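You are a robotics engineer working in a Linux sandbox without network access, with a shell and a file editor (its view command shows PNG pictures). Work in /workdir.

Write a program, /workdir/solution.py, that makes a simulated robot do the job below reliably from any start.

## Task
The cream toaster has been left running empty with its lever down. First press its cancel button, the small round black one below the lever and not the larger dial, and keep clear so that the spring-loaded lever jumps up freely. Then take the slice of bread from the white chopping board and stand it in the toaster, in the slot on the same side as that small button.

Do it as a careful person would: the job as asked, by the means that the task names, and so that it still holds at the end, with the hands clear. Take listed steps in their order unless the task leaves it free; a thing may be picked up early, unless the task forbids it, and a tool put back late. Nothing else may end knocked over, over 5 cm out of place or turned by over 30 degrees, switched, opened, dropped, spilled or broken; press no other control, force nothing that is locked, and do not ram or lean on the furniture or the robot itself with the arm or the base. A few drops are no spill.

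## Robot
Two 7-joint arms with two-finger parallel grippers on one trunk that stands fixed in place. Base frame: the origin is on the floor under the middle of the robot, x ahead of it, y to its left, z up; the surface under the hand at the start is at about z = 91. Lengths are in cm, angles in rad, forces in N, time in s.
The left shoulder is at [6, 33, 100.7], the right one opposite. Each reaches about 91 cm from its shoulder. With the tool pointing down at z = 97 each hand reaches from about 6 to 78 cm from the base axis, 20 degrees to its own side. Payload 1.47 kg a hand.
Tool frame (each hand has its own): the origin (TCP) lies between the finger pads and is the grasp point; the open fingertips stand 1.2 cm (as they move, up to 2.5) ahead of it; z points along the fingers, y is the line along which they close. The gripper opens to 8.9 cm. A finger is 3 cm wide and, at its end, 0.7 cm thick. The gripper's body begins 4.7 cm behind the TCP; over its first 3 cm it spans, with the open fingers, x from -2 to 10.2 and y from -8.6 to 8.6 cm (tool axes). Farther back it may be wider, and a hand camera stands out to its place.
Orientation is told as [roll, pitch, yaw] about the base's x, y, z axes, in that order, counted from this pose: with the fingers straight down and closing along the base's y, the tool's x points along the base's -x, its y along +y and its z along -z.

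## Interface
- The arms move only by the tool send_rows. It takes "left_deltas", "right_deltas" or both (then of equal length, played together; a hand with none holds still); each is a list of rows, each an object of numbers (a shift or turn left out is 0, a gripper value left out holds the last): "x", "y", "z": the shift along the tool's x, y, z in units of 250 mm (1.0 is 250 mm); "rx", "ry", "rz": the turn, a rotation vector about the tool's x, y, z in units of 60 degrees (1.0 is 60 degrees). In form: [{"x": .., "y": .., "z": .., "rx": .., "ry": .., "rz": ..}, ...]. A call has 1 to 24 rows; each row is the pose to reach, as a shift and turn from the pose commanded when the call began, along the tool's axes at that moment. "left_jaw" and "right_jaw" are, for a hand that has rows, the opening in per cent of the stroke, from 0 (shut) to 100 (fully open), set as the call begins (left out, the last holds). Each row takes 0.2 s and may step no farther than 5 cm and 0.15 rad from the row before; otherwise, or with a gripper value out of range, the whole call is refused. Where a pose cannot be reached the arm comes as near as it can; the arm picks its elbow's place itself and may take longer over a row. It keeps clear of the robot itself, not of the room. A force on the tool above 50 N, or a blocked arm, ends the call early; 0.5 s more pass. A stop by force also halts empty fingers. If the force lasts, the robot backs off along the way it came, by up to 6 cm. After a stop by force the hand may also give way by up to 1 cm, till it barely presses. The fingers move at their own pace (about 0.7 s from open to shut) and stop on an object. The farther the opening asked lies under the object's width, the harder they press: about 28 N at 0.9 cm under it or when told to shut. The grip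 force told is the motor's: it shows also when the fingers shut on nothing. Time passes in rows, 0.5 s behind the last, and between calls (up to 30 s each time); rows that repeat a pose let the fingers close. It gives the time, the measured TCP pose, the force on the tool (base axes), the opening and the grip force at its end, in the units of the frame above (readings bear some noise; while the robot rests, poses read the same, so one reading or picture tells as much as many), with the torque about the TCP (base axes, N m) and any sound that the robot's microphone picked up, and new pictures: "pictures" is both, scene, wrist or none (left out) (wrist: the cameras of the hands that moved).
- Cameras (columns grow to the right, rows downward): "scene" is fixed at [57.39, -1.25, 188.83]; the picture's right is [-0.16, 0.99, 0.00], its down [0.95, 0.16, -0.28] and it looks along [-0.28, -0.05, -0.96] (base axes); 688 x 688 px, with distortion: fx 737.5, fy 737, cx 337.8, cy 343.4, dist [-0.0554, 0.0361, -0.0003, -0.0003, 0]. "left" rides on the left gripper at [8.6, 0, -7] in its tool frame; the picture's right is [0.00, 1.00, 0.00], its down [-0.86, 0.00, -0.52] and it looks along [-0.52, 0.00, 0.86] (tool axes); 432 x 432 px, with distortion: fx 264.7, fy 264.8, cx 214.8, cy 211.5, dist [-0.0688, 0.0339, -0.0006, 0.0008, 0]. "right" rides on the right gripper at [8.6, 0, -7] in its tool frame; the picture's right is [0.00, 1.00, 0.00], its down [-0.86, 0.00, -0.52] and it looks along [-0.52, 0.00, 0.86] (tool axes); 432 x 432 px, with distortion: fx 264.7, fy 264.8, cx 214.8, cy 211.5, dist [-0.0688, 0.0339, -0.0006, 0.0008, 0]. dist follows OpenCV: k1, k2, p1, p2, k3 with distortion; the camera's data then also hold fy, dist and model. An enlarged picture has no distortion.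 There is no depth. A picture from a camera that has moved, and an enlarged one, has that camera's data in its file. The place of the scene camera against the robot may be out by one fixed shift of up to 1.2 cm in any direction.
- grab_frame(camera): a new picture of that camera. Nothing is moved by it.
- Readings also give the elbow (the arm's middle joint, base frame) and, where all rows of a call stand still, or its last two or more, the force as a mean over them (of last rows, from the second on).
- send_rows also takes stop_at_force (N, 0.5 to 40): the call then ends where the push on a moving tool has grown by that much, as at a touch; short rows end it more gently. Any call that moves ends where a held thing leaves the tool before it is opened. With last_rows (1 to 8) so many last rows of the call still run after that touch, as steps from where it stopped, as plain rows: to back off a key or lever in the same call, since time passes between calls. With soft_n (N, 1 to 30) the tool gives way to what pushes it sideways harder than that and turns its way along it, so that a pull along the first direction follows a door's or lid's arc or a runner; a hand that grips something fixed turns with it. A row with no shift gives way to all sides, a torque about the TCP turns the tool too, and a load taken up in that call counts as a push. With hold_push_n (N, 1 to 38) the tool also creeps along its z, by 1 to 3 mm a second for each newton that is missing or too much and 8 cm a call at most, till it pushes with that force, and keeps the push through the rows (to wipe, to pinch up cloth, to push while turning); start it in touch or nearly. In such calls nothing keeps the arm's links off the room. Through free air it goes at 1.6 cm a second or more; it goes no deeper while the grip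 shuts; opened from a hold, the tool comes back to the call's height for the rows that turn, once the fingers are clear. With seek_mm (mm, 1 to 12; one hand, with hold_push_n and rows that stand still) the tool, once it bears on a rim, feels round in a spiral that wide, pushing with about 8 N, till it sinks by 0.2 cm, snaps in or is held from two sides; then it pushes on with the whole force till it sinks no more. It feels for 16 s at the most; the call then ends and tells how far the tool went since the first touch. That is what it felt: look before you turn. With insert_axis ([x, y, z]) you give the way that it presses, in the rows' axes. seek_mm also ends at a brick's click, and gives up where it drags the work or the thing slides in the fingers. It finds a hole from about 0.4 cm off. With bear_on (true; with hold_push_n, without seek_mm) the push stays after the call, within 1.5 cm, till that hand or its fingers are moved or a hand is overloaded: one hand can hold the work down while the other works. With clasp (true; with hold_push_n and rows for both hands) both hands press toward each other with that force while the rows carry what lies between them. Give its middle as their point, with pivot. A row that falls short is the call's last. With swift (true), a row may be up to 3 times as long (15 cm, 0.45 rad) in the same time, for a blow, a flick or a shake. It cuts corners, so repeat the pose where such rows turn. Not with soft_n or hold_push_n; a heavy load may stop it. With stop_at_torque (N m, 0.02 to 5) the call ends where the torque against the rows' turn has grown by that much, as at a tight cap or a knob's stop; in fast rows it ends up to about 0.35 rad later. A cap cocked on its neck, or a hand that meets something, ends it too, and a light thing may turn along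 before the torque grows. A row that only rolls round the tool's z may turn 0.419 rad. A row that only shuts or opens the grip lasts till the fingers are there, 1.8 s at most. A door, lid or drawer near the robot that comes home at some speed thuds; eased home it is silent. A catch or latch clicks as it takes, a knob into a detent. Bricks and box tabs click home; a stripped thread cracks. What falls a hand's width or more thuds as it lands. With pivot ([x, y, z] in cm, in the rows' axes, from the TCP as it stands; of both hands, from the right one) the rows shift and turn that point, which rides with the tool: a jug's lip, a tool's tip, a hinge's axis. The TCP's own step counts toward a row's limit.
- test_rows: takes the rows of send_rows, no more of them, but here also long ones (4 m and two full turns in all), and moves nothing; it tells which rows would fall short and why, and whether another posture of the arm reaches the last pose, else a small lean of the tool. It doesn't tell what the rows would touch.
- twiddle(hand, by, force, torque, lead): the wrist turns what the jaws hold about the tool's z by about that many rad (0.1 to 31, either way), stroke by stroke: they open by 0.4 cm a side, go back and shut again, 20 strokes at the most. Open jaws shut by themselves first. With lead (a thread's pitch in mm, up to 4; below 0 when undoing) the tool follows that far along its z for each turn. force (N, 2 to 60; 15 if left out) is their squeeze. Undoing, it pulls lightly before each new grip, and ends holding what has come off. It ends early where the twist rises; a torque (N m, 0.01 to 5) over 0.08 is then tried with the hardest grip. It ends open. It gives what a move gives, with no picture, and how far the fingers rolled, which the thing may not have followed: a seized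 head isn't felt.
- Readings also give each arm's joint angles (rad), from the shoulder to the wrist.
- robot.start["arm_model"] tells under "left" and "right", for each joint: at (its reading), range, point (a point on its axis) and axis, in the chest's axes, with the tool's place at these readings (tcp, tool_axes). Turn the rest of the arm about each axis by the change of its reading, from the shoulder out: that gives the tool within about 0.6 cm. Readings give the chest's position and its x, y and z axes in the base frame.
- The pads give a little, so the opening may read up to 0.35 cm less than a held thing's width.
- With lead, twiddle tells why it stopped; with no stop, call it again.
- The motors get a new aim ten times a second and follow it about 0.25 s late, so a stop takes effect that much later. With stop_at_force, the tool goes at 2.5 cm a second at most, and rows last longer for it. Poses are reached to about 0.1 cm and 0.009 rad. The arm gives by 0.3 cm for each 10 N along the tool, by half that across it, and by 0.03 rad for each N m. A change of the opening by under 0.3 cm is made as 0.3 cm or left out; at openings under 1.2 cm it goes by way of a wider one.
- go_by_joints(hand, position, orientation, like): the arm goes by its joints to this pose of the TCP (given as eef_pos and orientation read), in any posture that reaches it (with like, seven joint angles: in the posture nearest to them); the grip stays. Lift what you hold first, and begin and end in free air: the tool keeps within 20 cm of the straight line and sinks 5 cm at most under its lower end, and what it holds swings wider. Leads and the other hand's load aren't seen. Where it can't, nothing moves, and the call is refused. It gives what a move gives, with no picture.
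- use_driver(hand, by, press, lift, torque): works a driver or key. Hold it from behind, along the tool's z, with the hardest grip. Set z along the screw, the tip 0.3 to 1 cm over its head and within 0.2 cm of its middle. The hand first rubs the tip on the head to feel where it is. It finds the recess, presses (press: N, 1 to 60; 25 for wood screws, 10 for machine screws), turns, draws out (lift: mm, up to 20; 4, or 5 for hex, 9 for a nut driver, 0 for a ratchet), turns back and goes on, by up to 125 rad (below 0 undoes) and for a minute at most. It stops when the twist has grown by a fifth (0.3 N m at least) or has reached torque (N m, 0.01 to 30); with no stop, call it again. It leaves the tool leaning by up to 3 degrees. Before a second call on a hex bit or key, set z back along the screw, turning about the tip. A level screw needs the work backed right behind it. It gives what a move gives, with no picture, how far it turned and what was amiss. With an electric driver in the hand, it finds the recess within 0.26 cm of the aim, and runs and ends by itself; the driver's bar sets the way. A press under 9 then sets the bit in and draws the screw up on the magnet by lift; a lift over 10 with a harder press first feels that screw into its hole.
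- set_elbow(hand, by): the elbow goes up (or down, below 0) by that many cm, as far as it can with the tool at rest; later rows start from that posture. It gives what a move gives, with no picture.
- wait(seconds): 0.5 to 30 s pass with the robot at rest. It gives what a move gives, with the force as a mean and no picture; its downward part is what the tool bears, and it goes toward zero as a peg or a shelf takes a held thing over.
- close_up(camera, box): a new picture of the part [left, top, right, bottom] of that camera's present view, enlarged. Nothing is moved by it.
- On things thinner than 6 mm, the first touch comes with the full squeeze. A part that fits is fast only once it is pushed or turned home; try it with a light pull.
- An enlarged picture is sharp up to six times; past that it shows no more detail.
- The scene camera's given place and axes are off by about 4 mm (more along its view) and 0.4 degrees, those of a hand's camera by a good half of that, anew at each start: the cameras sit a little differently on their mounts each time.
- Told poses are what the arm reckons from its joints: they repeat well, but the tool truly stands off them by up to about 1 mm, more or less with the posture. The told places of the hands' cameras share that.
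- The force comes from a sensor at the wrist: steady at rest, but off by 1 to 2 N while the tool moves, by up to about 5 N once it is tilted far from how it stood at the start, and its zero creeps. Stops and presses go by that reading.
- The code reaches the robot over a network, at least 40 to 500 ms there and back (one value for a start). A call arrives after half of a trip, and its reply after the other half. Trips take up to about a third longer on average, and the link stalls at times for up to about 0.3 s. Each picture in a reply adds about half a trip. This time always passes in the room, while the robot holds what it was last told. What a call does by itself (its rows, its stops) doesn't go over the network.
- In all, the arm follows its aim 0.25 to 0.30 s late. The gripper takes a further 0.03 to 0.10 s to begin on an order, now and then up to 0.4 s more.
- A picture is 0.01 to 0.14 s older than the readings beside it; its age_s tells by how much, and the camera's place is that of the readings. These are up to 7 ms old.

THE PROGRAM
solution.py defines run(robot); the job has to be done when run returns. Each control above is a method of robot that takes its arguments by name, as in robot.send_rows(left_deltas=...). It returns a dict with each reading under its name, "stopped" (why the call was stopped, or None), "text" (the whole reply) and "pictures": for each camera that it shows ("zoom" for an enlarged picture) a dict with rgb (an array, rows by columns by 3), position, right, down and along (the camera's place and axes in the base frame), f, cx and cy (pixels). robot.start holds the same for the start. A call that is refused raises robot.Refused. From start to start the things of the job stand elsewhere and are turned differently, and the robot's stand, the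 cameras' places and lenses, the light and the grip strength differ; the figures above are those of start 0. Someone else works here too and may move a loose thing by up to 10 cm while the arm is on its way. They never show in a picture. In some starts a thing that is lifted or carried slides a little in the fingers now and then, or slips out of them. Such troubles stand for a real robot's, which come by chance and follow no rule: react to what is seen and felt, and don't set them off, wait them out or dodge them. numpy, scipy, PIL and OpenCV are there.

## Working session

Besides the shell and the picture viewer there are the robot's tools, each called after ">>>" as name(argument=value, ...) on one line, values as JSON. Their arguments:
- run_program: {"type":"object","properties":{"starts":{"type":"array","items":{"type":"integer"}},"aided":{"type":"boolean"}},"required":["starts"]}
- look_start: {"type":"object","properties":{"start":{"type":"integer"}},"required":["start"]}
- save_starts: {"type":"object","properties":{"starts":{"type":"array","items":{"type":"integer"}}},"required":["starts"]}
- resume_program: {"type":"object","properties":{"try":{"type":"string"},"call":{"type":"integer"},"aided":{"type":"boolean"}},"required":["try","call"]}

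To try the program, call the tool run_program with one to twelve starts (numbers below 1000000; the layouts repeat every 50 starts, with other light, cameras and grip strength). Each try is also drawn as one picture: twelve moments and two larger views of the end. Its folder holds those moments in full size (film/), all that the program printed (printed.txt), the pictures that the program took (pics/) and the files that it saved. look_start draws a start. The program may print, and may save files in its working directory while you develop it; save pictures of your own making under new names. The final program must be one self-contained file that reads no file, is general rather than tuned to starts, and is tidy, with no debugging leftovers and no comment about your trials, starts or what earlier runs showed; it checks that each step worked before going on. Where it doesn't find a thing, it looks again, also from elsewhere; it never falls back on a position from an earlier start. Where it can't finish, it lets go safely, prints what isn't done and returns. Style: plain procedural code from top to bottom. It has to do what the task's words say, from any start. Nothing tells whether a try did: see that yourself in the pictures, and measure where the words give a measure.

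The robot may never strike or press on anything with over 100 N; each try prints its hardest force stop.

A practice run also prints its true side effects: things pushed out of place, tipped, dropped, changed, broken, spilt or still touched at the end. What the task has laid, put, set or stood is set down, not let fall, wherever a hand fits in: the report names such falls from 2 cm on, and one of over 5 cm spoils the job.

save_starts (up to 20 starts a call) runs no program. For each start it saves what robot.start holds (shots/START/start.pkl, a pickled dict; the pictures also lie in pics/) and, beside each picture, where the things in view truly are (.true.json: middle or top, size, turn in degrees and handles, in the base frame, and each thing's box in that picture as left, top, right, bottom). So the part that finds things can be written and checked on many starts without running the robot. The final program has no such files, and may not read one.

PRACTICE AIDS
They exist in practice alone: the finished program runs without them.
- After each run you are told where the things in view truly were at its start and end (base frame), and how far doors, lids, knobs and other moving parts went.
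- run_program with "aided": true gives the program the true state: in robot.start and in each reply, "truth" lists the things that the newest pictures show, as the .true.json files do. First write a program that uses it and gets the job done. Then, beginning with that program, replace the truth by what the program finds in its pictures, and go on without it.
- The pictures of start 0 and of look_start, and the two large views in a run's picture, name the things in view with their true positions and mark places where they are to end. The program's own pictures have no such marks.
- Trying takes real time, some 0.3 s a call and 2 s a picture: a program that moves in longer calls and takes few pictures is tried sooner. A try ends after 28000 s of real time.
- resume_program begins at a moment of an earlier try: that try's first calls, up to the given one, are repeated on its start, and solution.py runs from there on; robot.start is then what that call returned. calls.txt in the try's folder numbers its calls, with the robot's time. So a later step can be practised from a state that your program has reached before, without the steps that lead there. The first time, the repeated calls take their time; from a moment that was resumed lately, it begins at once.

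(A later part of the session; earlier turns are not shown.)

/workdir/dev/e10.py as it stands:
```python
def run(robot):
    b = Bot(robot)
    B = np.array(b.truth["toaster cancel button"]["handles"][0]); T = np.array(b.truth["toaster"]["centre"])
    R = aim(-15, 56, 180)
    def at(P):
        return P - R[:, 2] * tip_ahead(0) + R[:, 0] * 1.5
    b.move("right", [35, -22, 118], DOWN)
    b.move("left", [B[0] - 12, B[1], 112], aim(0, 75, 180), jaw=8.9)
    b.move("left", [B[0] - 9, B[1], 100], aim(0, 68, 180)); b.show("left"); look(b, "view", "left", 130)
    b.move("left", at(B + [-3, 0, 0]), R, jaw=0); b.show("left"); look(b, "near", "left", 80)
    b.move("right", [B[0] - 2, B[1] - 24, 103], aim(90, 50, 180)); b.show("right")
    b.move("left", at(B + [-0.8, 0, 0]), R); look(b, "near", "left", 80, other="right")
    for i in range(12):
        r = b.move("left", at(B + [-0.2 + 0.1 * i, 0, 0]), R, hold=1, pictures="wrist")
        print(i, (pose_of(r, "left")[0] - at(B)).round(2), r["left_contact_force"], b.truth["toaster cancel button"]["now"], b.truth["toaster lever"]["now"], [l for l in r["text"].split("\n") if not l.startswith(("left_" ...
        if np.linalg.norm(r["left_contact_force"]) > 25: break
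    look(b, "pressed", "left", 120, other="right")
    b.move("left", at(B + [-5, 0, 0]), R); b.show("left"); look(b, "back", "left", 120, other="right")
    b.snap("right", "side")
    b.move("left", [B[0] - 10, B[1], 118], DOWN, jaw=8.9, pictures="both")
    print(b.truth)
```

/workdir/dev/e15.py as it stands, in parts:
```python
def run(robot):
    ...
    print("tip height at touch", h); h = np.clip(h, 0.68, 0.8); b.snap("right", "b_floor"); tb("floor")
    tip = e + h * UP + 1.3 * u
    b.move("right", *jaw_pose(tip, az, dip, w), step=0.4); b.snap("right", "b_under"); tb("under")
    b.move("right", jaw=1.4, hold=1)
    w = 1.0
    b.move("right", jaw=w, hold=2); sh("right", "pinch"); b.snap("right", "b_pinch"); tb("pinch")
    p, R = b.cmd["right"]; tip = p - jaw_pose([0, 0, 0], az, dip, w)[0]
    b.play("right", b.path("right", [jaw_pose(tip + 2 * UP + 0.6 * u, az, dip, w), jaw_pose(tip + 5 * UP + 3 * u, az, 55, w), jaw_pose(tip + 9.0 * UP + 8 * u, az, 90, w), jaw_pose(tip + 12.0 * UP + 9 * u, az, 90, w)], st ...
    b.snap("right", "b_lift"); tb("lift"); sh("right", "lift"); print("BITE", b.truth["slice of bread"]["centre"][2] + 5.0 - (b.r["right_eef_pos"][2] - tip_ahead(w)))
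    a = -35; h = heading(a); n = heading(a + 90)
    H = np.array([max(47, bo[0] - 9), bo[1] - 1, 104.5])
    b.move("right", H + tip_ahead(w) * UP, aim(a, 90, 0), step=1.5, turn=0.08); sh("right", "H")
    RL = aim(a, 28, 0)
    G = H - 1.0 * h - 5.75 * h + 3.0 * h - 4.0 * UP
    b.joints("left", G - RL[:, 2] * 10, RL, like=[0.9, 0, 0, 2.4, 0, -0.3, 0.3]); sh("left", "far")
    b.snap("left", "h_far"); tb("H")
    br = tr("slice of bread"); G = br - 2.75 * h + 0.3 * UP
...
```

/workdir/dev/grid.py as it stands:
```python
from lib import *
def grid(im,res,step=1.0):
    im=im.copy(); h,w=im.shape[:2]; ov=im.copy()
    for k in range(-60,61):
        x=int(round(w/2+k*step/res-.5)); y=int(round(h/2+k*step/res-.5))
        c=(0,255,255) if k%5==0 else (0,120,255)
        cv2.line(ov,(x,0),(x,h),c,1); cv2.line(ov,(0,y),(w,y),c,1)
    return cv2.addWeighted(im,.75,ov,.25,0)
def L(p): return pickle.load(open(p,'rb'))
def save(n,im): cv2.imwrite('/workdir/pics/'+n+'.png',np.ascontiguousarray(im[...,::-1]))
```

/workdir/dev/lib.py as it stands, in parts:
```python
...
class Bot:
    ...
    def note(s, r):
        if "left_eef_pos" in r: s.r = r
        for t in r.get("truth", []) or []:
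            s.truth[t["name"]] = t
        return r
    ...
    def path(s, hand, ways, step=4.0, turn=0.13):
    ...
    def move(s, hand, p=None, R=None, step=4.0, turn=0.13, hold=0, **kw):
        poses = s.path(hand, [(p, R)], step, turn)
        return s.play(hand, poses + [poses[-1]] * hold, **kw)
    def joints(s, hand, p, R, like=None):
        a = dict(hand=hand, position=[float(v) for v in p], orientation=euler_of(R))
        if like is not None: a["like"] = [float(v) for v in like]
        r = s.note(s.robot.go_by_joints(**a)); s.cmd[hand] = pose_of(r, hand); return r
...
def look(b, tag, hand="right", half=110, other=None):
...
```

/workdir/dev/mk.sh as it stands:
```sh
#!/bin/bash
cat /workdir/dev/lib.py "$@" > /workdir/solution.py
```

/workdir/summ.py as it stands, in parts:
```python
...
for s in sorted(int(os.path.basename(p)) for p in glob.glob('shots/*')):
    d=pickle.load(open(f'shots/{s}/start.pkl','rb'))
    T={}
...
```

>>> resume_program(try="019_start1", call=50, aided=true)

```text
start 1: the program ran to its end; ended at 106 s after 16 calls; force stops 0; side effects: none; picture: runs/020_start1/film.png
truly, at the start (base frame, cm): toaster cancel button middle [44.5, 18.0, 94.8], slid to -0.0 (shut 0.0, open 0.2); slice of bread middle [39.6, -18.5, 92.6]; left toaster slot top [58.2, 17.8, 95.5], turned 0.0 degrees; toaster browning dial middle [44.2, 12.0, 94.8], turned to 100.0 degrees (shut 0.0, open 250.0); toaster middle [58.2, 15.0, 100.5], turned -90.0 degrees; toaster lever middle [55.1, 15.0, 96.1], slid to 7.52 (shut 0.0, open 7.6); chopping board middle [49.5, -18.5, 91.4], turned 87.0 degrees
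truly, at the end (base frame, cm): slice of bread middle [56.7, 17.2, 108.4]; toaster lever middle [55.1, 15.0, 103.6], slid to -0.0 (shut 0.0, open 7.6); toaster middle [58.2, 15.0, 100.5], turned -90.0 degrees; toaster browning dial middle [44.2, 12.0, 94.8], turned to 100.0 degrees (shut 0.0, open 250.0); chopping board middle [49.5, -18.5, 91.4], turned 87.0 degrees
truly, parts that move: toaster cancel button slides from 0 (shut) to 2 (open) mm: -0 at the start, -0 to 0.8 on the way, -0 at the end; toaster browning dial turns from 0 (shut) to 250 (open) degrees: 100 at the start, 100 to 100 on the way, 100 at the end; toaster lever slides from 0 (shut) to 76 (open) mm: 75.2 at the start, -0 to 75.2 on the way, -0 at the end
w20        [56.71, 17.9, 113.74] F [0.0, -0.1, 0.1] w 1.96 g 0.1 | bread [56.8, 17.9, 108.5] 114.2
w30        [56.71, 17.9, 113.74] F [0.2, 0.0, 0.1] w 2.97 g 0.1 | bread [56.7, 17.6, 108.4] 114.2
w40        [56.71, 17.9, 113.74] F [0.1, 0.0, 0.2] w 3.96 g 0.1 | bread [56.7, 17.4, 108.4] 114.1
w55        [56.71, 17.9, 113.74] F [0.1, 0.1, 0.1] w 5.45 g 0.1 | bread [56.7, 17.2, 108.4] 114.0
w70        [56.71, 17.9, 113.74] F [0.2, 0.1, 0.0] w 6.97 g 0.0 | bread [56.7, 17.2, 108.4] 114.0
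w89        [56.71, 17.9, 113.74] F [-0.1, 0.0, 0.1] w 8.83 g 0.0 | bread [56.7, 17.2, 108.4] 114.0
up3        [55.73, 18.01, 116.72] F [0.1, 0.2, 0.0] w 8.83 g 0.0 | bread [56.7, 17.2, 108.4] 114.0
up8        [53.71, 17.93, 121.77] F [0.0, 0.2, -0.2] w 8.83 g 0.1 | bread [56.7, 17.2, 108.4] 114.0
```

```bash
cd /workdir; cat dev/sheet.py; python3 dev/sheet.py - 's*.png' 4 330
```

```text
import sys,glob; sys.path.insert(0,'/workdir/dev')
from grid import *
d=sys.argv[1] if len(sys.argv)>1 and sys.argv[1]!='-' else sorted(glob.glob('/workdir/runs/*'))[-1]
pat=sys.argv[2] if len(sys.argv)>2 else 's*.pkl'
n=int(sys.argv[3]) if len(sys.argv)>3 else 5
S=int(sys.argv[4]) if len(sys.argv)>4 else 340
ims=[]
for f in sorted(glob.glob(d+'/'+pat)):
    im=L(f)['pic']['rgb'] if f.endswith('pkl') else cv2.imread(f)[...,::-1]
    im=cv2.resize(np.ascontiguousarray(im),(S,S),interpolation=cv2.INTER_AREA); cv2.putText(im,f.split('/')[-1][:-4],(4,18),0,0.55,(0,255,0),2); ims.append(im)
while len(ims)%n: ims.append(ims[0]*0)
save('a',np.vstack([np.hstack(ims[i:i+n]) for i in range(0,len(ims),n)])); print(d,len(ims))
/workdir/runs/020_start1 8
```

View /workdir/pics/a.png

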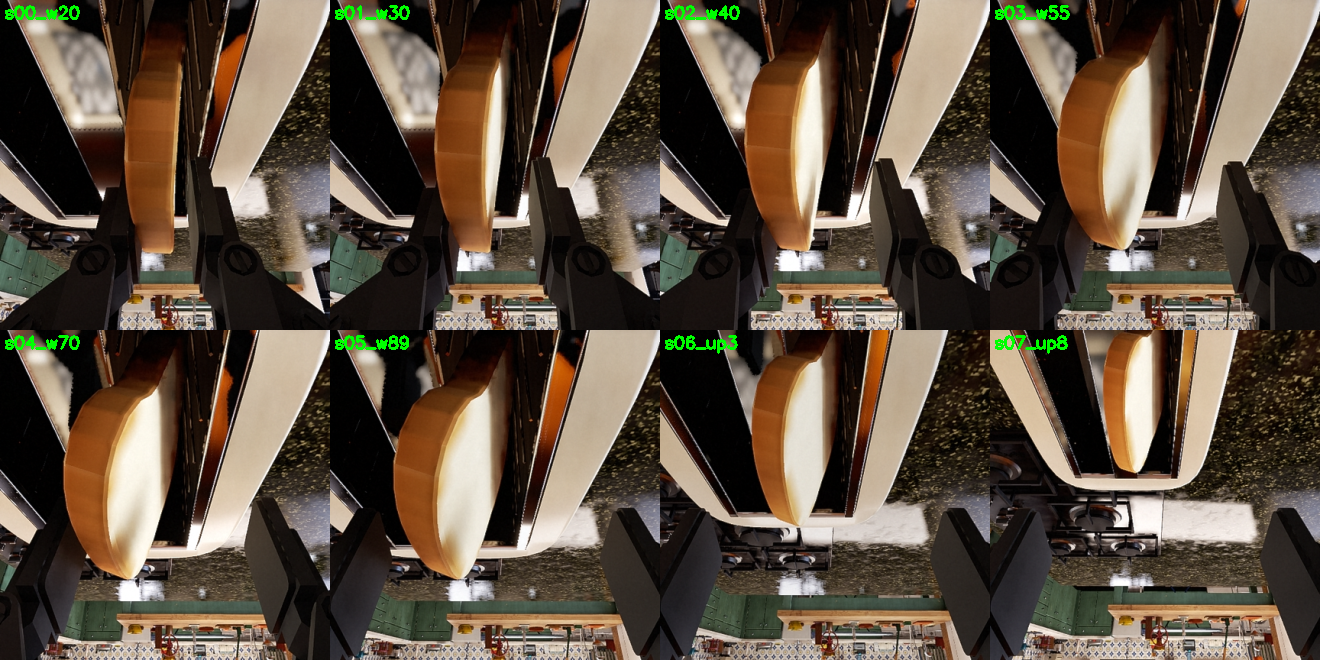

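```bash
cd /workdir; cat > dev/e17.py <<'E'

def run(robot):
    b = Bot(robot)
    b.move("left", jaw=3.0, hold=1)
    b.move("left", jaw=8.9, hold=3); look(b, "w89", "left", 150)
    b.move("left", b.cmd["left"][0] + [-3, 0, 8]); look(b, "up8", "left", 150)
E
dev/mk.sh dev/e17.py; for s in 12 18 37; do grep -n "" runs/019_start$s/calls.txt | tail -8 | head -3; done
```

```text
49:49 80.5 s send_rows
50:50 80.8 s grab_frame
51:51 82.8 s send_rows
49:49 73.6 s send_rows
50:50 73.7 s grab_frame
51:51 75.2 s send_rows
49:49 77.1 s send_rows
50:50 77.3 s grab_frame
51:51 78.9 s send_rows
```

>>> resume_program(try="019_start37", call=50, aided=true)

```text
start 37: the program ran to its end; ended at 83 s after 5 calls; force stops 0; side effects: none; picture: runs/021_start37/film.png
truly, at the start (base frame, cm): toaster cancel button middle [44.5, 18.0, 94.8], slid to -0.0 (shut 0.0, open 0.2); slice of bread middle [47.6, -12.4, 92.6]; left toaster slot top [58.2, 17.8, 95.5], turned 0.0 degrees; toaster browning dial middle [44.1, 12.0, 94.8], turned to 100.0 degrees (shut 0.0, open 250.0); chopping board middle [57.5, -12.4, 91.4], turned 87.0 degrees; toaster middle [58.2, 15.0, 100.5], turned -90.0 degrees; toaster lever middle [55.1, 15.0, 96.1], slid to 7.52 (shut 0.0, open 7.6)
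truly, at the end (base frame, cm): slice of bread middle [56.8, 17.2, 108.4]; toaster lever middle [55.1, 15.0, 103.6], slid to -0.0 (shut 0.0, open 7.6); toaster middle [58.2, 15.0, 100.5], turned -90.0 degrees; toaster browning dial middle [44.1, 12.0, 94.8], turned to 100.0 degrees (shut 0.0, open 250.0); chopping board middle [57.5, -12.4, 91.4], turned 87.0 degrees
truly, parts that move: toaster cancel button slides from 0 (shut) to 2 (open) mm: -0 at the start, -0 to 0.8 on the way, -0 at the end; toaster browning dial turns from 0 (shut) to 250 (open) degrees: 100 at the start, 100 to 100 on the way, 100 at the end; toaster lever slides from 0 (shut) to 76 (open) mm: 75.2 at the start, -0 to 75.2 on the way, -0 at the end
w89        [56.68, 17.8, 113.74] F [-0.1, -0.3, 0.2] w 8.88 g 0.0 | bread [56.8, 17.2, 108.4] 114.1
up8        [53.73, 17.83, 121.74] F [-0.2, -0.3, 0.1] w 8.88 g 0.0 | bread [56.8, 17.2, 108.4] 114.1
```

```bash
cd /workdir; ls runs | tail -5; ls runs/019_start5; cat dev/grid.py dev/multi.py; python3 - <<'E'
import json
print(open('/workdir/shots/0/pics/000_scene.true.json').read()[:3000] if __import__('os').path.exists('/workdir/shots/0/pics/000_scene.true.json') else __import__('os').listdir('/workdir/shots/0'))
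E
```

```text
019_start5
019_start8
019_start9
020_start1
021_start37
b_floor.pkl
b_lift.pkl
b_pinch.pkl
b_top.pkl
b_top2.pkl
b_under.pkl
c_before.pkl
c_in1.pkl
c_in3.pkl
c_over.pkl
calls.txt
d_out.pkl
d_scene.pkl
d_top.pkl
film
film.png
h_both.pkl
h_far.pkl
h_left.pkl
pics
printed.txt
scene2.pkl
solution.py
t_after.pkl
t_front.pkl
t_top.pkl
t_top2.pkl
from lib import *
def grid(im,res,step=1.0):
    im=im.copy(); h,w=im.shape[:2]; ov=im.copy()
    for k in range(-60,61):
        x=int(round(w/2+k*step/res-.5)); y=int(round(h/2+k*step/res-.5))
        c=(0,255,255) if k%5==0 else (0,120,255)
        cv2.line(ov,(x,0),(x,h),c,1); cv2.line(ov,(0,y),(w,y),c,1)
    return cv2.addWeighted(im,.75,ov,.25,0)
def L(p): return pickle.load(open(p,'rb'))
def save(n,im): cv2.imwrite('/workdir/pics/'+n+'.png',np.ascontiguousarray(im[...,::-1]))
import sys,glob; sys.path.insert(0,'/workdir/dev')
from grid import *
run=sys.argv[1]; names=sys.argv[2].split(','); S=int(sys.argv[3]) if len(sys.argv)>3 else 260
rows=[]
for d in sorted(glob.glob('/workdir/runs/%s_*'%run)):
    row=[]
    for n in names:
        f=glob.glob(d+'/'+n+'.p[kn][lg]')
        im=(L(f[0])['pic']['rgb'] if f[0].endswith('pkl') else cv2.imread(f[0])[...,::-1]) if f else np.zeros((S,S,3),np.uint8)
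        im=cv2.resize(np.ascontiguousarray(im),(S,S),interpolation=cv2.INTER_AREA); cv2.putText(im,d.split('start')[-1]+' '+n,(4,18),0,0.55,(0,255,0),2); row.append(im)
    rows.append(np.hstack(row))
if len(sys.argv)>4:
    k=int(sys.argv[4])
    while len(rows)%k: rows.append(rows[0]*0)
    rows=[np.hstack(rows[i:i+k]) for i in range(0,len(rows),k)]
save('a',np.vstack(rows))
{"time_s": 0.0, "things": [{"name": "toaster cancel button", "centre": [44.5, 13.0, 94.8], "handles": [[44.3, 13.0, 94.8]], "moves": "slides", "axis": [1.0, 0.0, 0.0], "now": -0.0, "shut_open": [0.0, 0.2]}, {"name": "slice of bread", "centre": [34.6, -23.5, 92.6], "corners": [[30.0, -18.4, 92.9], [29.7, -28.2, 92.6], [39.9, -27.8, 93.0], [39.7, -18.9, 92.9]], "top_z": 93.2, "box": [154, 311, 244, 396]}, {"name": "chopping board", "centre": [44.5, -23.5, 91.4], "size": [25.0, 35.0, 0.9], "yaw": 87.0, "tilt": 0, "foot_top_z": [91.0, 91.9], "box": [54, 285, 305, 579]}, {"name": "toaster browning dial", "centre": [44.2, 7.0, 94.8], "handles": [[44.1, 7.0, 94.8]], "moves": "turns", "axis": [1.0, 0.0, 0.0], "pivot": [44.7, 7.0, 94.8], "now": 100.0, "shut_open": [0.0, 250.0]}, {"name": "toaster", "centre": [58.2, 10.0, 100.5], "size": [17.0, 27.0, 19.0], "yaw": -90.0, "tilt": 0, "foot_top_z": [91.0, 110.0], "box": [348, 447, 525, 698]}, {"name": "toaster lever", "centre": [55.1, 10.0, 96.1], "handles": [[43.2, 10.0, 99.8]], "moves": "slides", "axis": [0.0, 0.0, -1.0], "now": 7.52, "shut_open": [0.0, 7.6], "box": [395, 436, 468, 647]}]}
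```

```bash
cd /workdir; python3 - <<'E'
import sys; sys.path.insert(0,'dev')
from grid import *
ims=[]
for s in range(20):
    r=L(f'shots/{s}/start.pkl'); im=r['pictures']['scene']['rgb']
    im=cv2.resize(im,(344,344),interpolation=cv2.INTER_AREA); cv2.putText(im,str(s),(4,18),0,0.6,(0,255,0),2); ims.append(im)
save('a',np.vstack([np.hstack(ims[i:i+5]) for i in range(0,20,5)]))
print(r.keys()); print({k:(v if k!='rgb' else v.shape) for k,v in r['pictures']['scene'].items()})
for s in range(40):
    r=L(f'shots/{s}/start.pkl'); p=r['pictures']['scene']; print(s,np.round(p['position']),np.round(p['along'],2),np.round(p['right'],2),round(p['f']),r['left_eef_pos'],r['right_eef_pos'])
E
```

```text
dict_keys(['stopped', 'text', 'time', 'left_eef_pos', 'left_orientation', 'left_contact_force', 'left_torque', 'left_width', 'left_gripper_force', 'left_joint angles', 'left_elbow', 'right_eef_pos', 'right_orientation', 'right_contact_force', 'right_torque', 'right_width', 'right_gripper_force', 'right_joint angles', 'right_elbow', 'chest position', 'chest axes', 'pictures', 'arm_model'])
{'position': array([ 52.59,   2.96, 186.8 ]), 'right': array([0.2558, 0.9667, 0.    ]), 'down': array([ 0.9577, -0.2534, -0.1367]), 'along': array([-0.1321,  0.035 , -0.9906]), 'f': 794.0, 'cx': 337.8, 'cy': 343.4, 'fy': 793.5, 'dist': array([-0.0554,  0.0361, -0.0003, -0.0003,  0.    ]), 'model': 'radial', 'age_s': 0.096, 'rgb': (688, 688, 3)}
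0 [ 57.  -1. 189.] [-0.28 -0.05 -0.96] [-0.16  0.99  0.  ] 738 [36.87, 13.14, 122.73] [35.64, -16.21, 116.82]
1 [ 48.  13. 187.] [-0.17 -0.12 -0.98] [-0.58  0.81  0.  ] 610 [33.37, 20.43, 119.84] [36.49, -14.0, 124.15]
2 [ 55.   6. 189.] [-0.11 -0.07 -0.99] [-0.54  0.84  0.  ] 712 [32.82, 21.37, 117.2] [38.44, -7.37, 122.26]
3 [ 57.  23. 219.] [-0.13 -0.1  -0.99] [-0.64  0.77  0.  ] 872 [32.44, 21.92, 120.53] [30.98, -8.18, 124.24]
4 [ 54.  20. 185.] [-0.17 -0.27 -0.95] [-0.85  0.53  0.  ] 682 [33.6, 20.2, 124.76] [37.09, -12.69, 119.91]
5 [ 54.  17. 188.] [-0.14 -0.13 -0.98] [-0.67  0.74  0.  ] 684 [31.6, 23.13, 117.05] [31.08, -7.93, 125.12]
6 [ 52.  20. 185.] [-0.14 -0.05 -0.99] [-0.32  0.95  0.  ] 713 [29.27, 26.02, 124.78] [31.86, -3.47, 114.52]
7 [ 56.  -1. 189.] [-0.2  -0.03 -0.98] [-0.16  0.99  0.  ] 869 [36.42, 14.5, 117.11] [36.73, -13.6, 120.86]
8 [ 41.  10. 188.] [ 0.05 -0.17 -0.98] [-0.96 -0.28  0.  ] 695 [36.51, 13.99, 116.79] [36.23, -14.73, 120.55]
9 [ 43.  32. 221.] [ 0.01 -0.26 -0.97] [-1.   -0.04  0.  ] 872 [30.07, 25.02, 122.56] [31.65, -4.91, 127.23]
10 [ 64.  21. 220.] [-0.16 -0.11 -0.98] [-0.56  0.83  0.  ] 872 [32.76, 21.44, 124.49] [30.85, -8.36, 125.64]
11 [ 33.  27. 182.] [ 0.2  -0.34 -0.92] [-0.86 -0.51  0.  ] 705 [34.49, 18.49, 120.55] [37.81, -10.24, 116.91]
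12 [ 44.   7. 187.] [ 0.08 -0.09 -0.99] [-0.75 -0.66  0.  ] 848 [29.29, 13.0, 127.26] [30.36, -10.18, 125.27]
13 [ 59.  15. 186.] [-0.2  -0.11 -0.97] [-0.47  0.88  0.  ] 698 [33.43, 20.39, 116.7] [31.02, -7.75, 126.85]
14 [ 39.  27. 187.] [-0.03 -0.35 -0.94] [-1.    0.07  0.  ] 758 [33.68, 19.94, 119.91] [37.12, -12.49, 121.08]
15 [ 48.  10. 187.] [-0.08 -0.12 -0.99] [-0.85  0.53  0.  ] 703 [35.44, 16.68, 120.61] [35.06, -17.58, 118.71]
16 [ 42.   5. 190.] [-0.09 -0.08 -0.99] [-0.65  0.76  0.  ] 588 [29.16, 13.32, 126.82] [34.82, -18.1, 120.74]
17 [ 51.  10. 221.] [-0.08 -0.03 -1.  ] [-0.33  0.95  0.  ] 872 [33.84, 19.74, 127.01] [31.58, -5.29, 127.4]
18 [ 38.  21. 186.] [ 0.06 -0.33 -0.94] [-0.99 -0.17  0.  ] 646 [35.13, 17.24, 122.16] [35.81, -15.78, 125.62]
19 [ 53.   3. 187.] [-0.13  0.04 -0.99] [0.26 0.97 0.  ] 794 [35.02, 17.6, 123.34] [35.96, -15.63, 118.47]
20 [ 50.  14. 225.] [-0.11 -0.1  -0.99] [-0.69  0.73  0.  ] 868 [33.33, 20.6, 121.55] [37.01, -12.81, 121.35]
21 [ 36.  15. 225.] [-0.01 -0.15 -0.99] [-1.    0.06  0.  ] 872 [32.93, 21.05, 123.01] [37.9, -9.84, 122.38]
22 [ 43.  22. 187.] [-0.14 -0.26 -0.96] [-0.88  0.48  0.  ] 667 [33.85, 19.53, 121.26] [31.28, -6.93, 123.66]
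23 [ 65.  30. 220.] [-0.2  -0.26 -0.94] [-0.8  0.6  0. ] 872 [34.27, 18.97, 123.03] [37.83, -10.06, 119.52]
24 [ 37.  24. 226.] [ 0.01 -0.18 -0.98] [-1.   -0.08  0.  ] 872 [33.41, 20.39, 125.8] [38.66, -5.76, 118.5]
25 [ 47.  20. 186.] [ 0.15 -0.21 -0.97] [-0.81 -0.58  0.  ] 872 [35.76, 15.98, 123.96] [36.99, -12.91, 118.85]
26 [ 45.  17. 187.] [-0.11 -0.15 -0.98] [-0.81  0.58  0.  ] 710 [34.44, 18.59, 125.68] [37.96, -9.48, 119.46]
27 [ 53.  23. 220.] [-0.12 -0.12 -0.99] [-0.7   0.71  0.  ] 872 [33.1, 20.92, 125.93] [36.9, -13.0, 121.59]
28 [ 45.  18. 187.] [-0.12 -0.12 -0.99] [-0.71  0.71  0.  ] 645 [29.29, 25.98, 118.59] [38.4, -7.7, 118.08]
29 [ 50.  -4. 189.] [-0.18  0.08 -0.98] [0.4  0.92 0.  ] 806 [29.36, 12.83, 126.85] [36.66, -13.88, 120.31]
30 [ 50.  16. 185.] [-0.17 -0.21 -0.96] [-0.78  0.63  0.  ] 681 [34.63, 18.25, 117.32] [35.75, -16.01, 122.64]
31 [ 54.  17. 221.] [-0.11 -0.12 -0.99] [-0.73  0.69  0.  ] 872 [36.7, 13.43, 120.71] [36.01, -15.35, 117.15]
32 [ 49.  16. 186.] [-0.18 -0.24 -0.95] [-0.79  0.61  0.  ] 658 [35.93, 15.58, 119.7] [34.56, -18.32, 124.77]
33 [ 44.  24. 219.] [-0.09 -0.21 -0.97] [-0.92  0.39  0.  ] 872 [35.15, 17.1, 125.45] [36.22, -14.92, 120.33]
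34 [ 45.  25. 185.] [-0.02 -0.35 -0.94] [-1.    0.05  0.  ] 865 [35.68, 16.1, 122.43] [36.06, -15.27, 126.19]
35 [ 44.  35. 183.] [ 0.02 -0.39 -0.92] [-1.   -0.05  0.  ] 768 [33.46, 20.32, 119.94] [38.67, -5.83, 123.51]
36 [ 38.  21. 186.] [ 0.23 -0.24 -0.94] [-0.73 -0.68  0.  ] 872 [35.51, 16.48, 125.08] [31.21, -7.35, 125.25]
37 [ 37.  17. 222.] [ 0.04 -0.13 -0.99] [-0.96 -0.28  0.  ] 872 [25.62, 19.27, 126.26] [38.56, -6.96, 120.7]
38 [ 20.  12. 190.] [ 0.14 -0.1  -0.98] [-0.58 -0.81  0.  ] 547 [28.85, 26.44, 125.55] [37.96, -9.78, 120.4]
39 [ 48.  10. 189.] [-0.17 -0.08 -0.98] [-0.45  0.89  0.  ] 608 [32.64, 21.67, 122.89] [38.09, -9.16, 121.68]
```

View /workdir/pics/a.png

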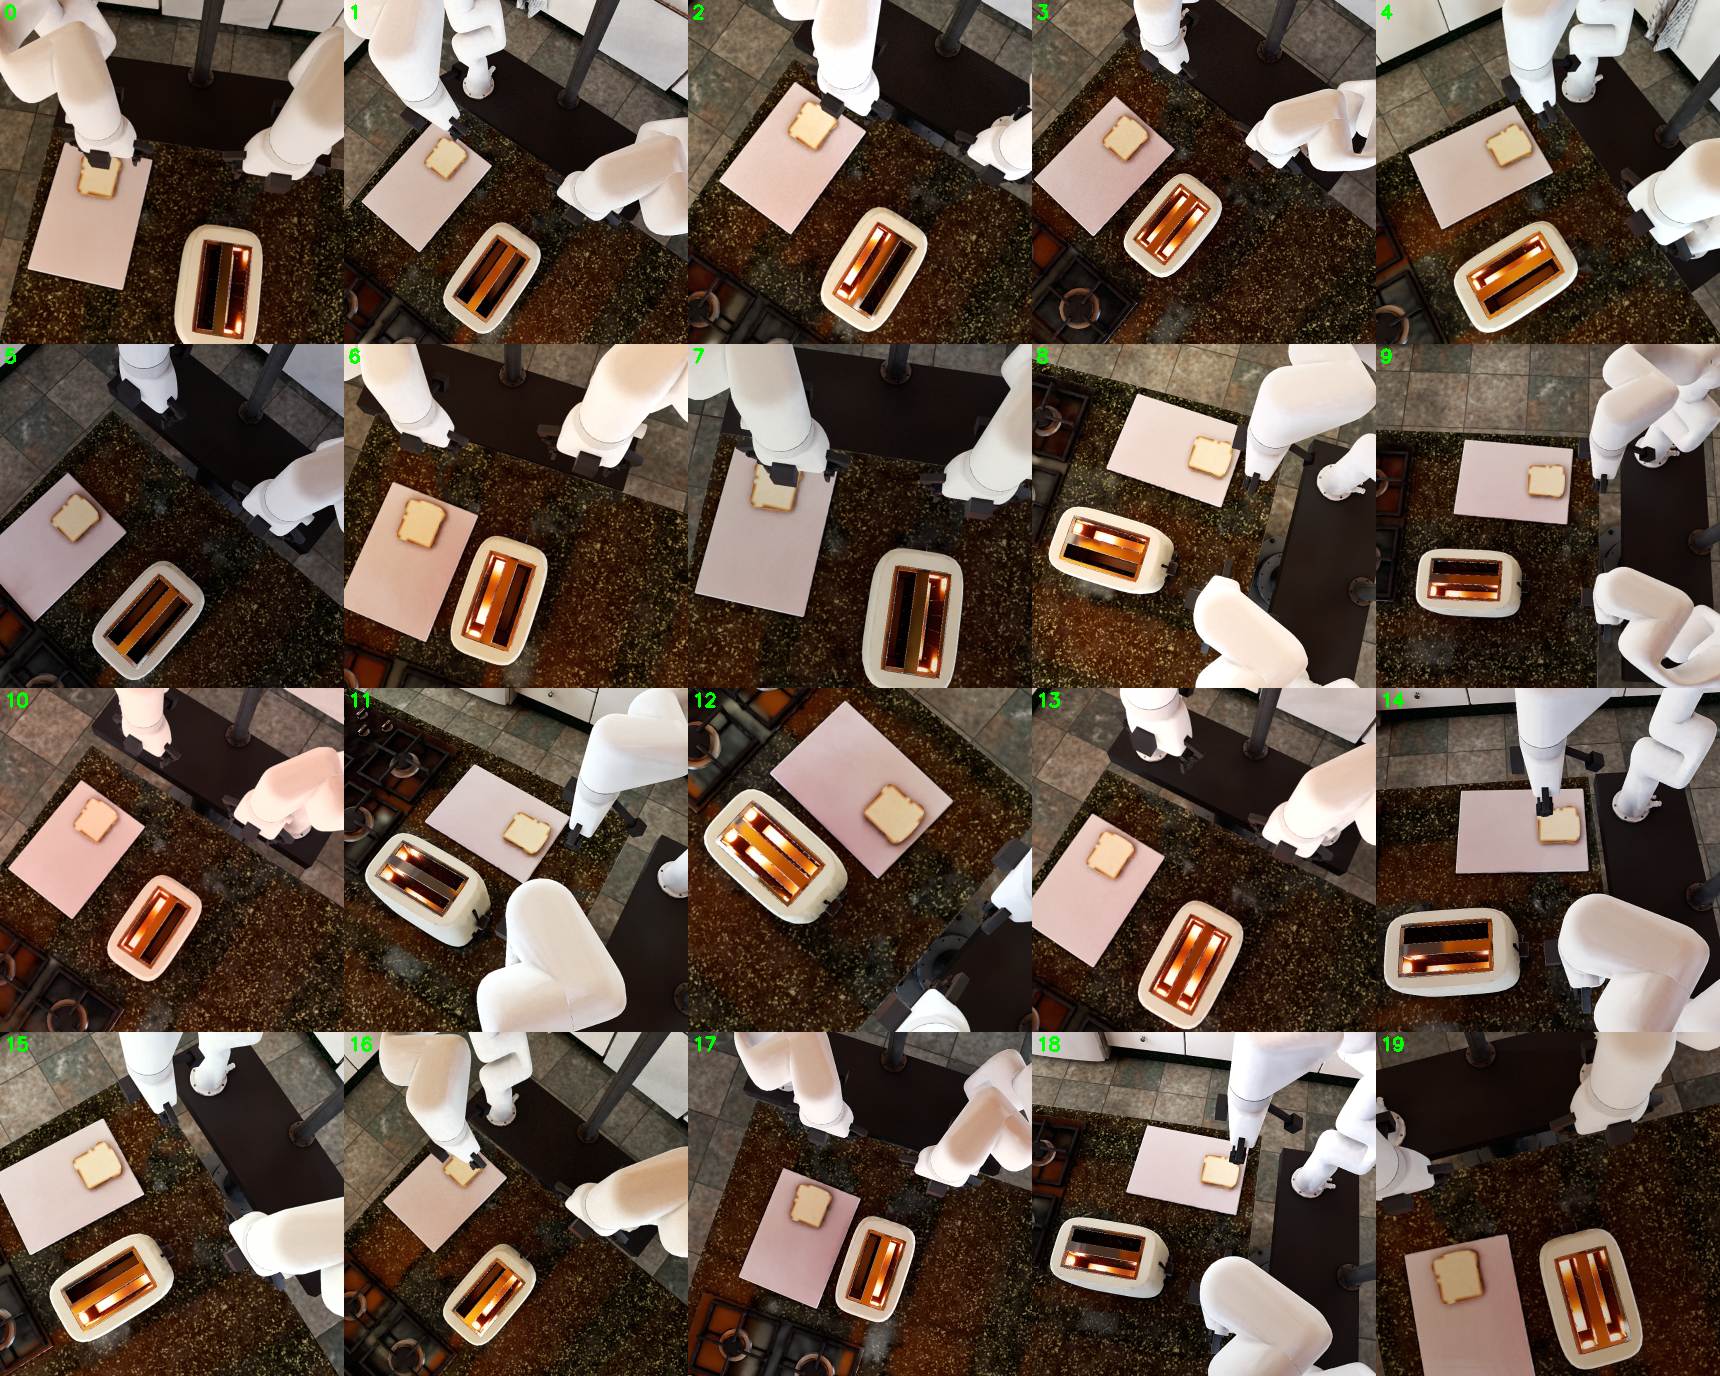

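```bash
cd /workdir; python3 dev/multi.py 019 t_top,t_front,t_after 280 2
```

```text
(no output)
```

View /workdir/pics/a.png

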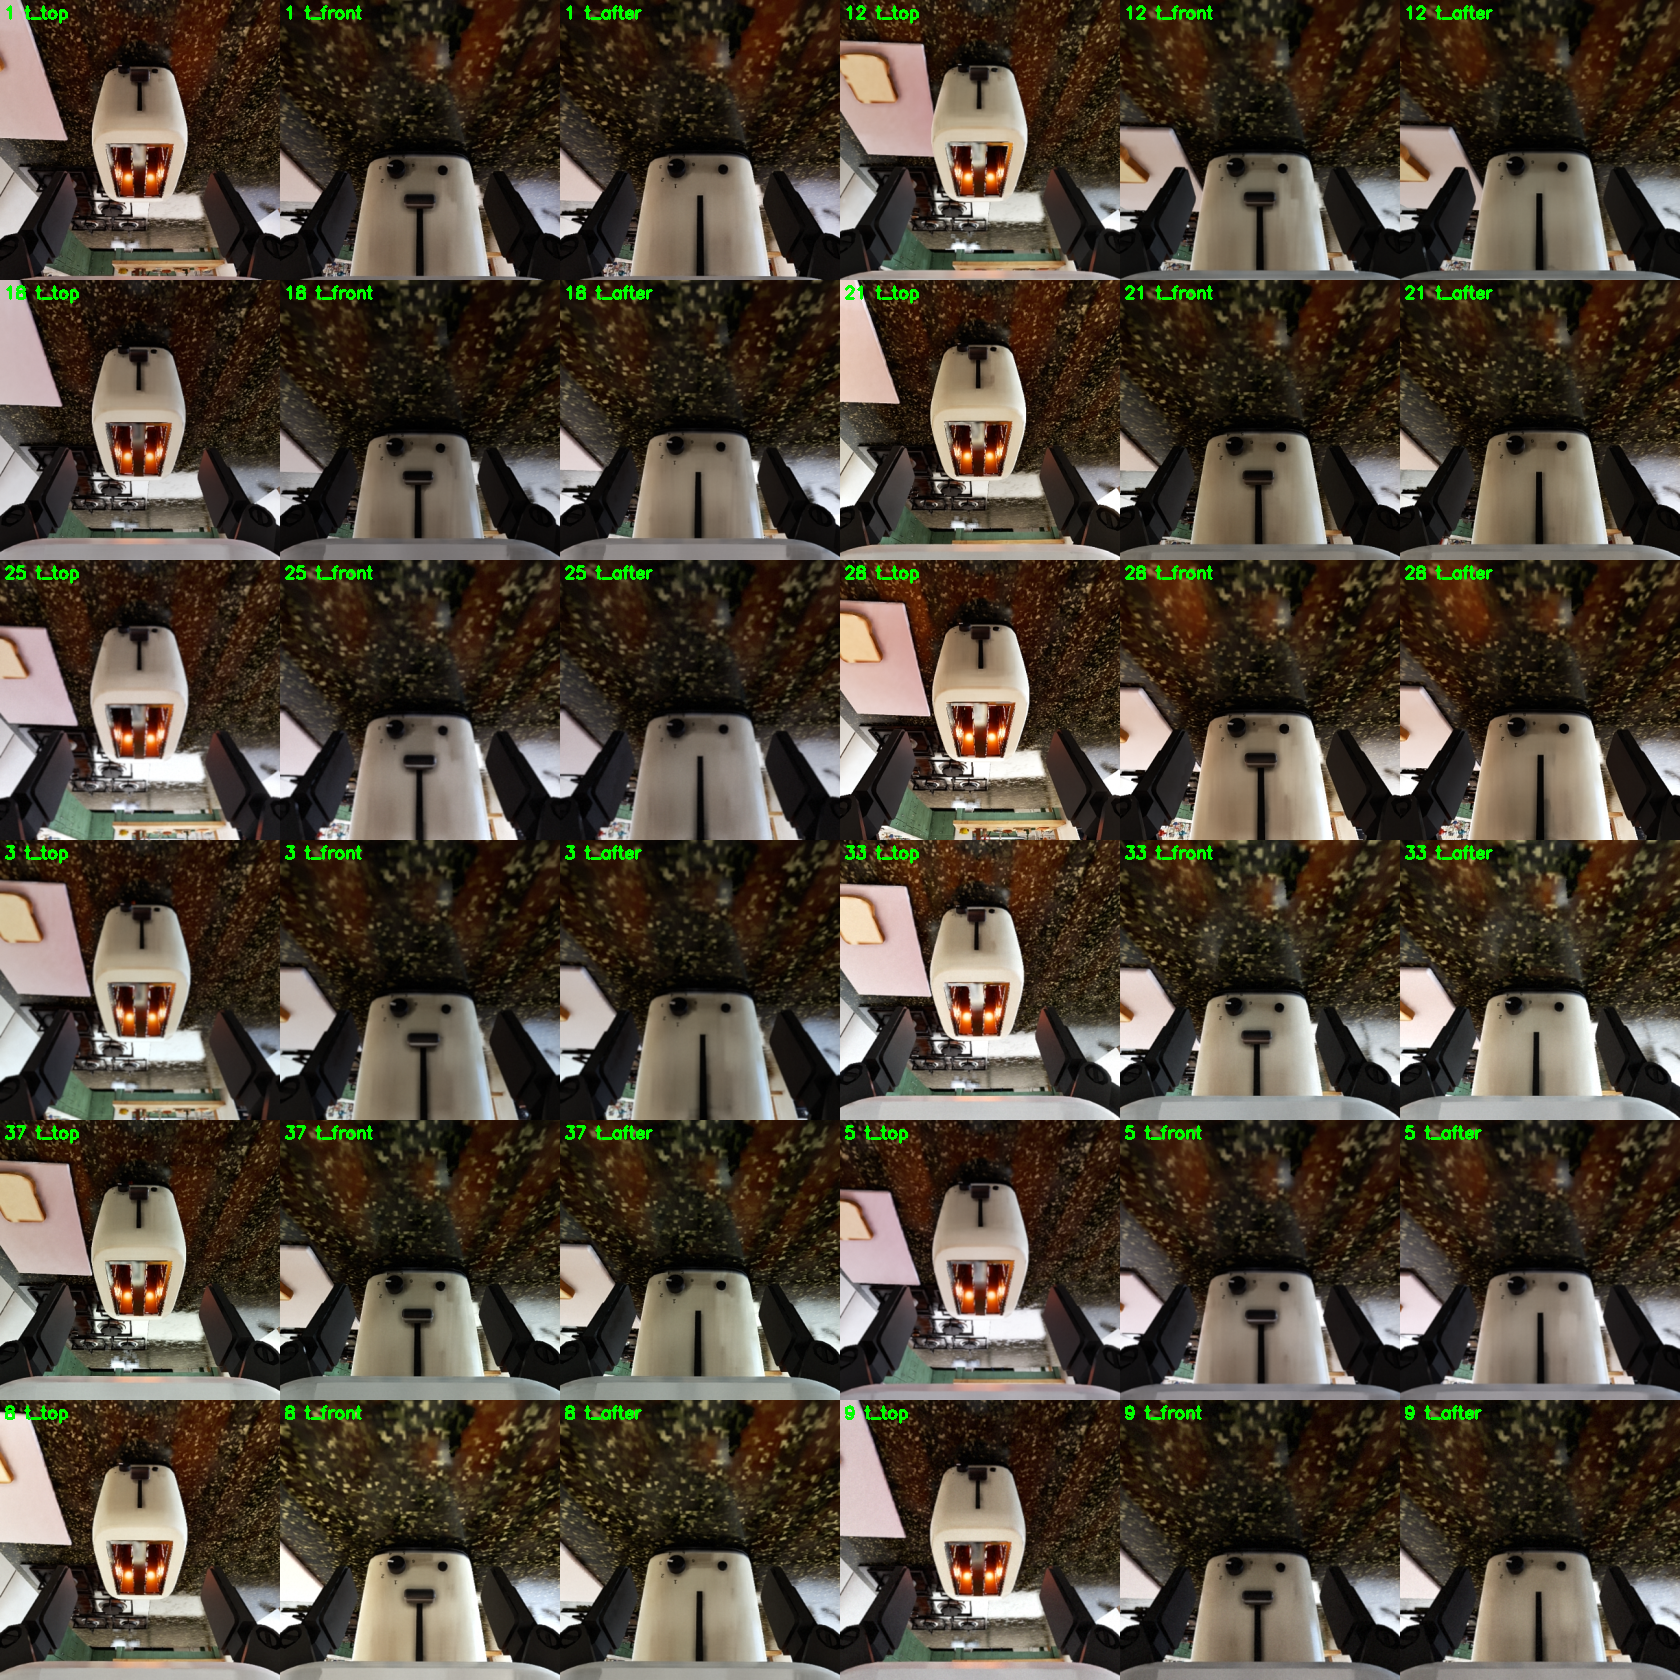

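```bash
cd /workdir; python3 dev/multi.py 019 b_top,b_top2,b_lift 280 2; cp pics/a.png pics/b.png; python3 dev/multi.py 019 h_far,h_left,c_before 280 2
```

```text
(no output)
```

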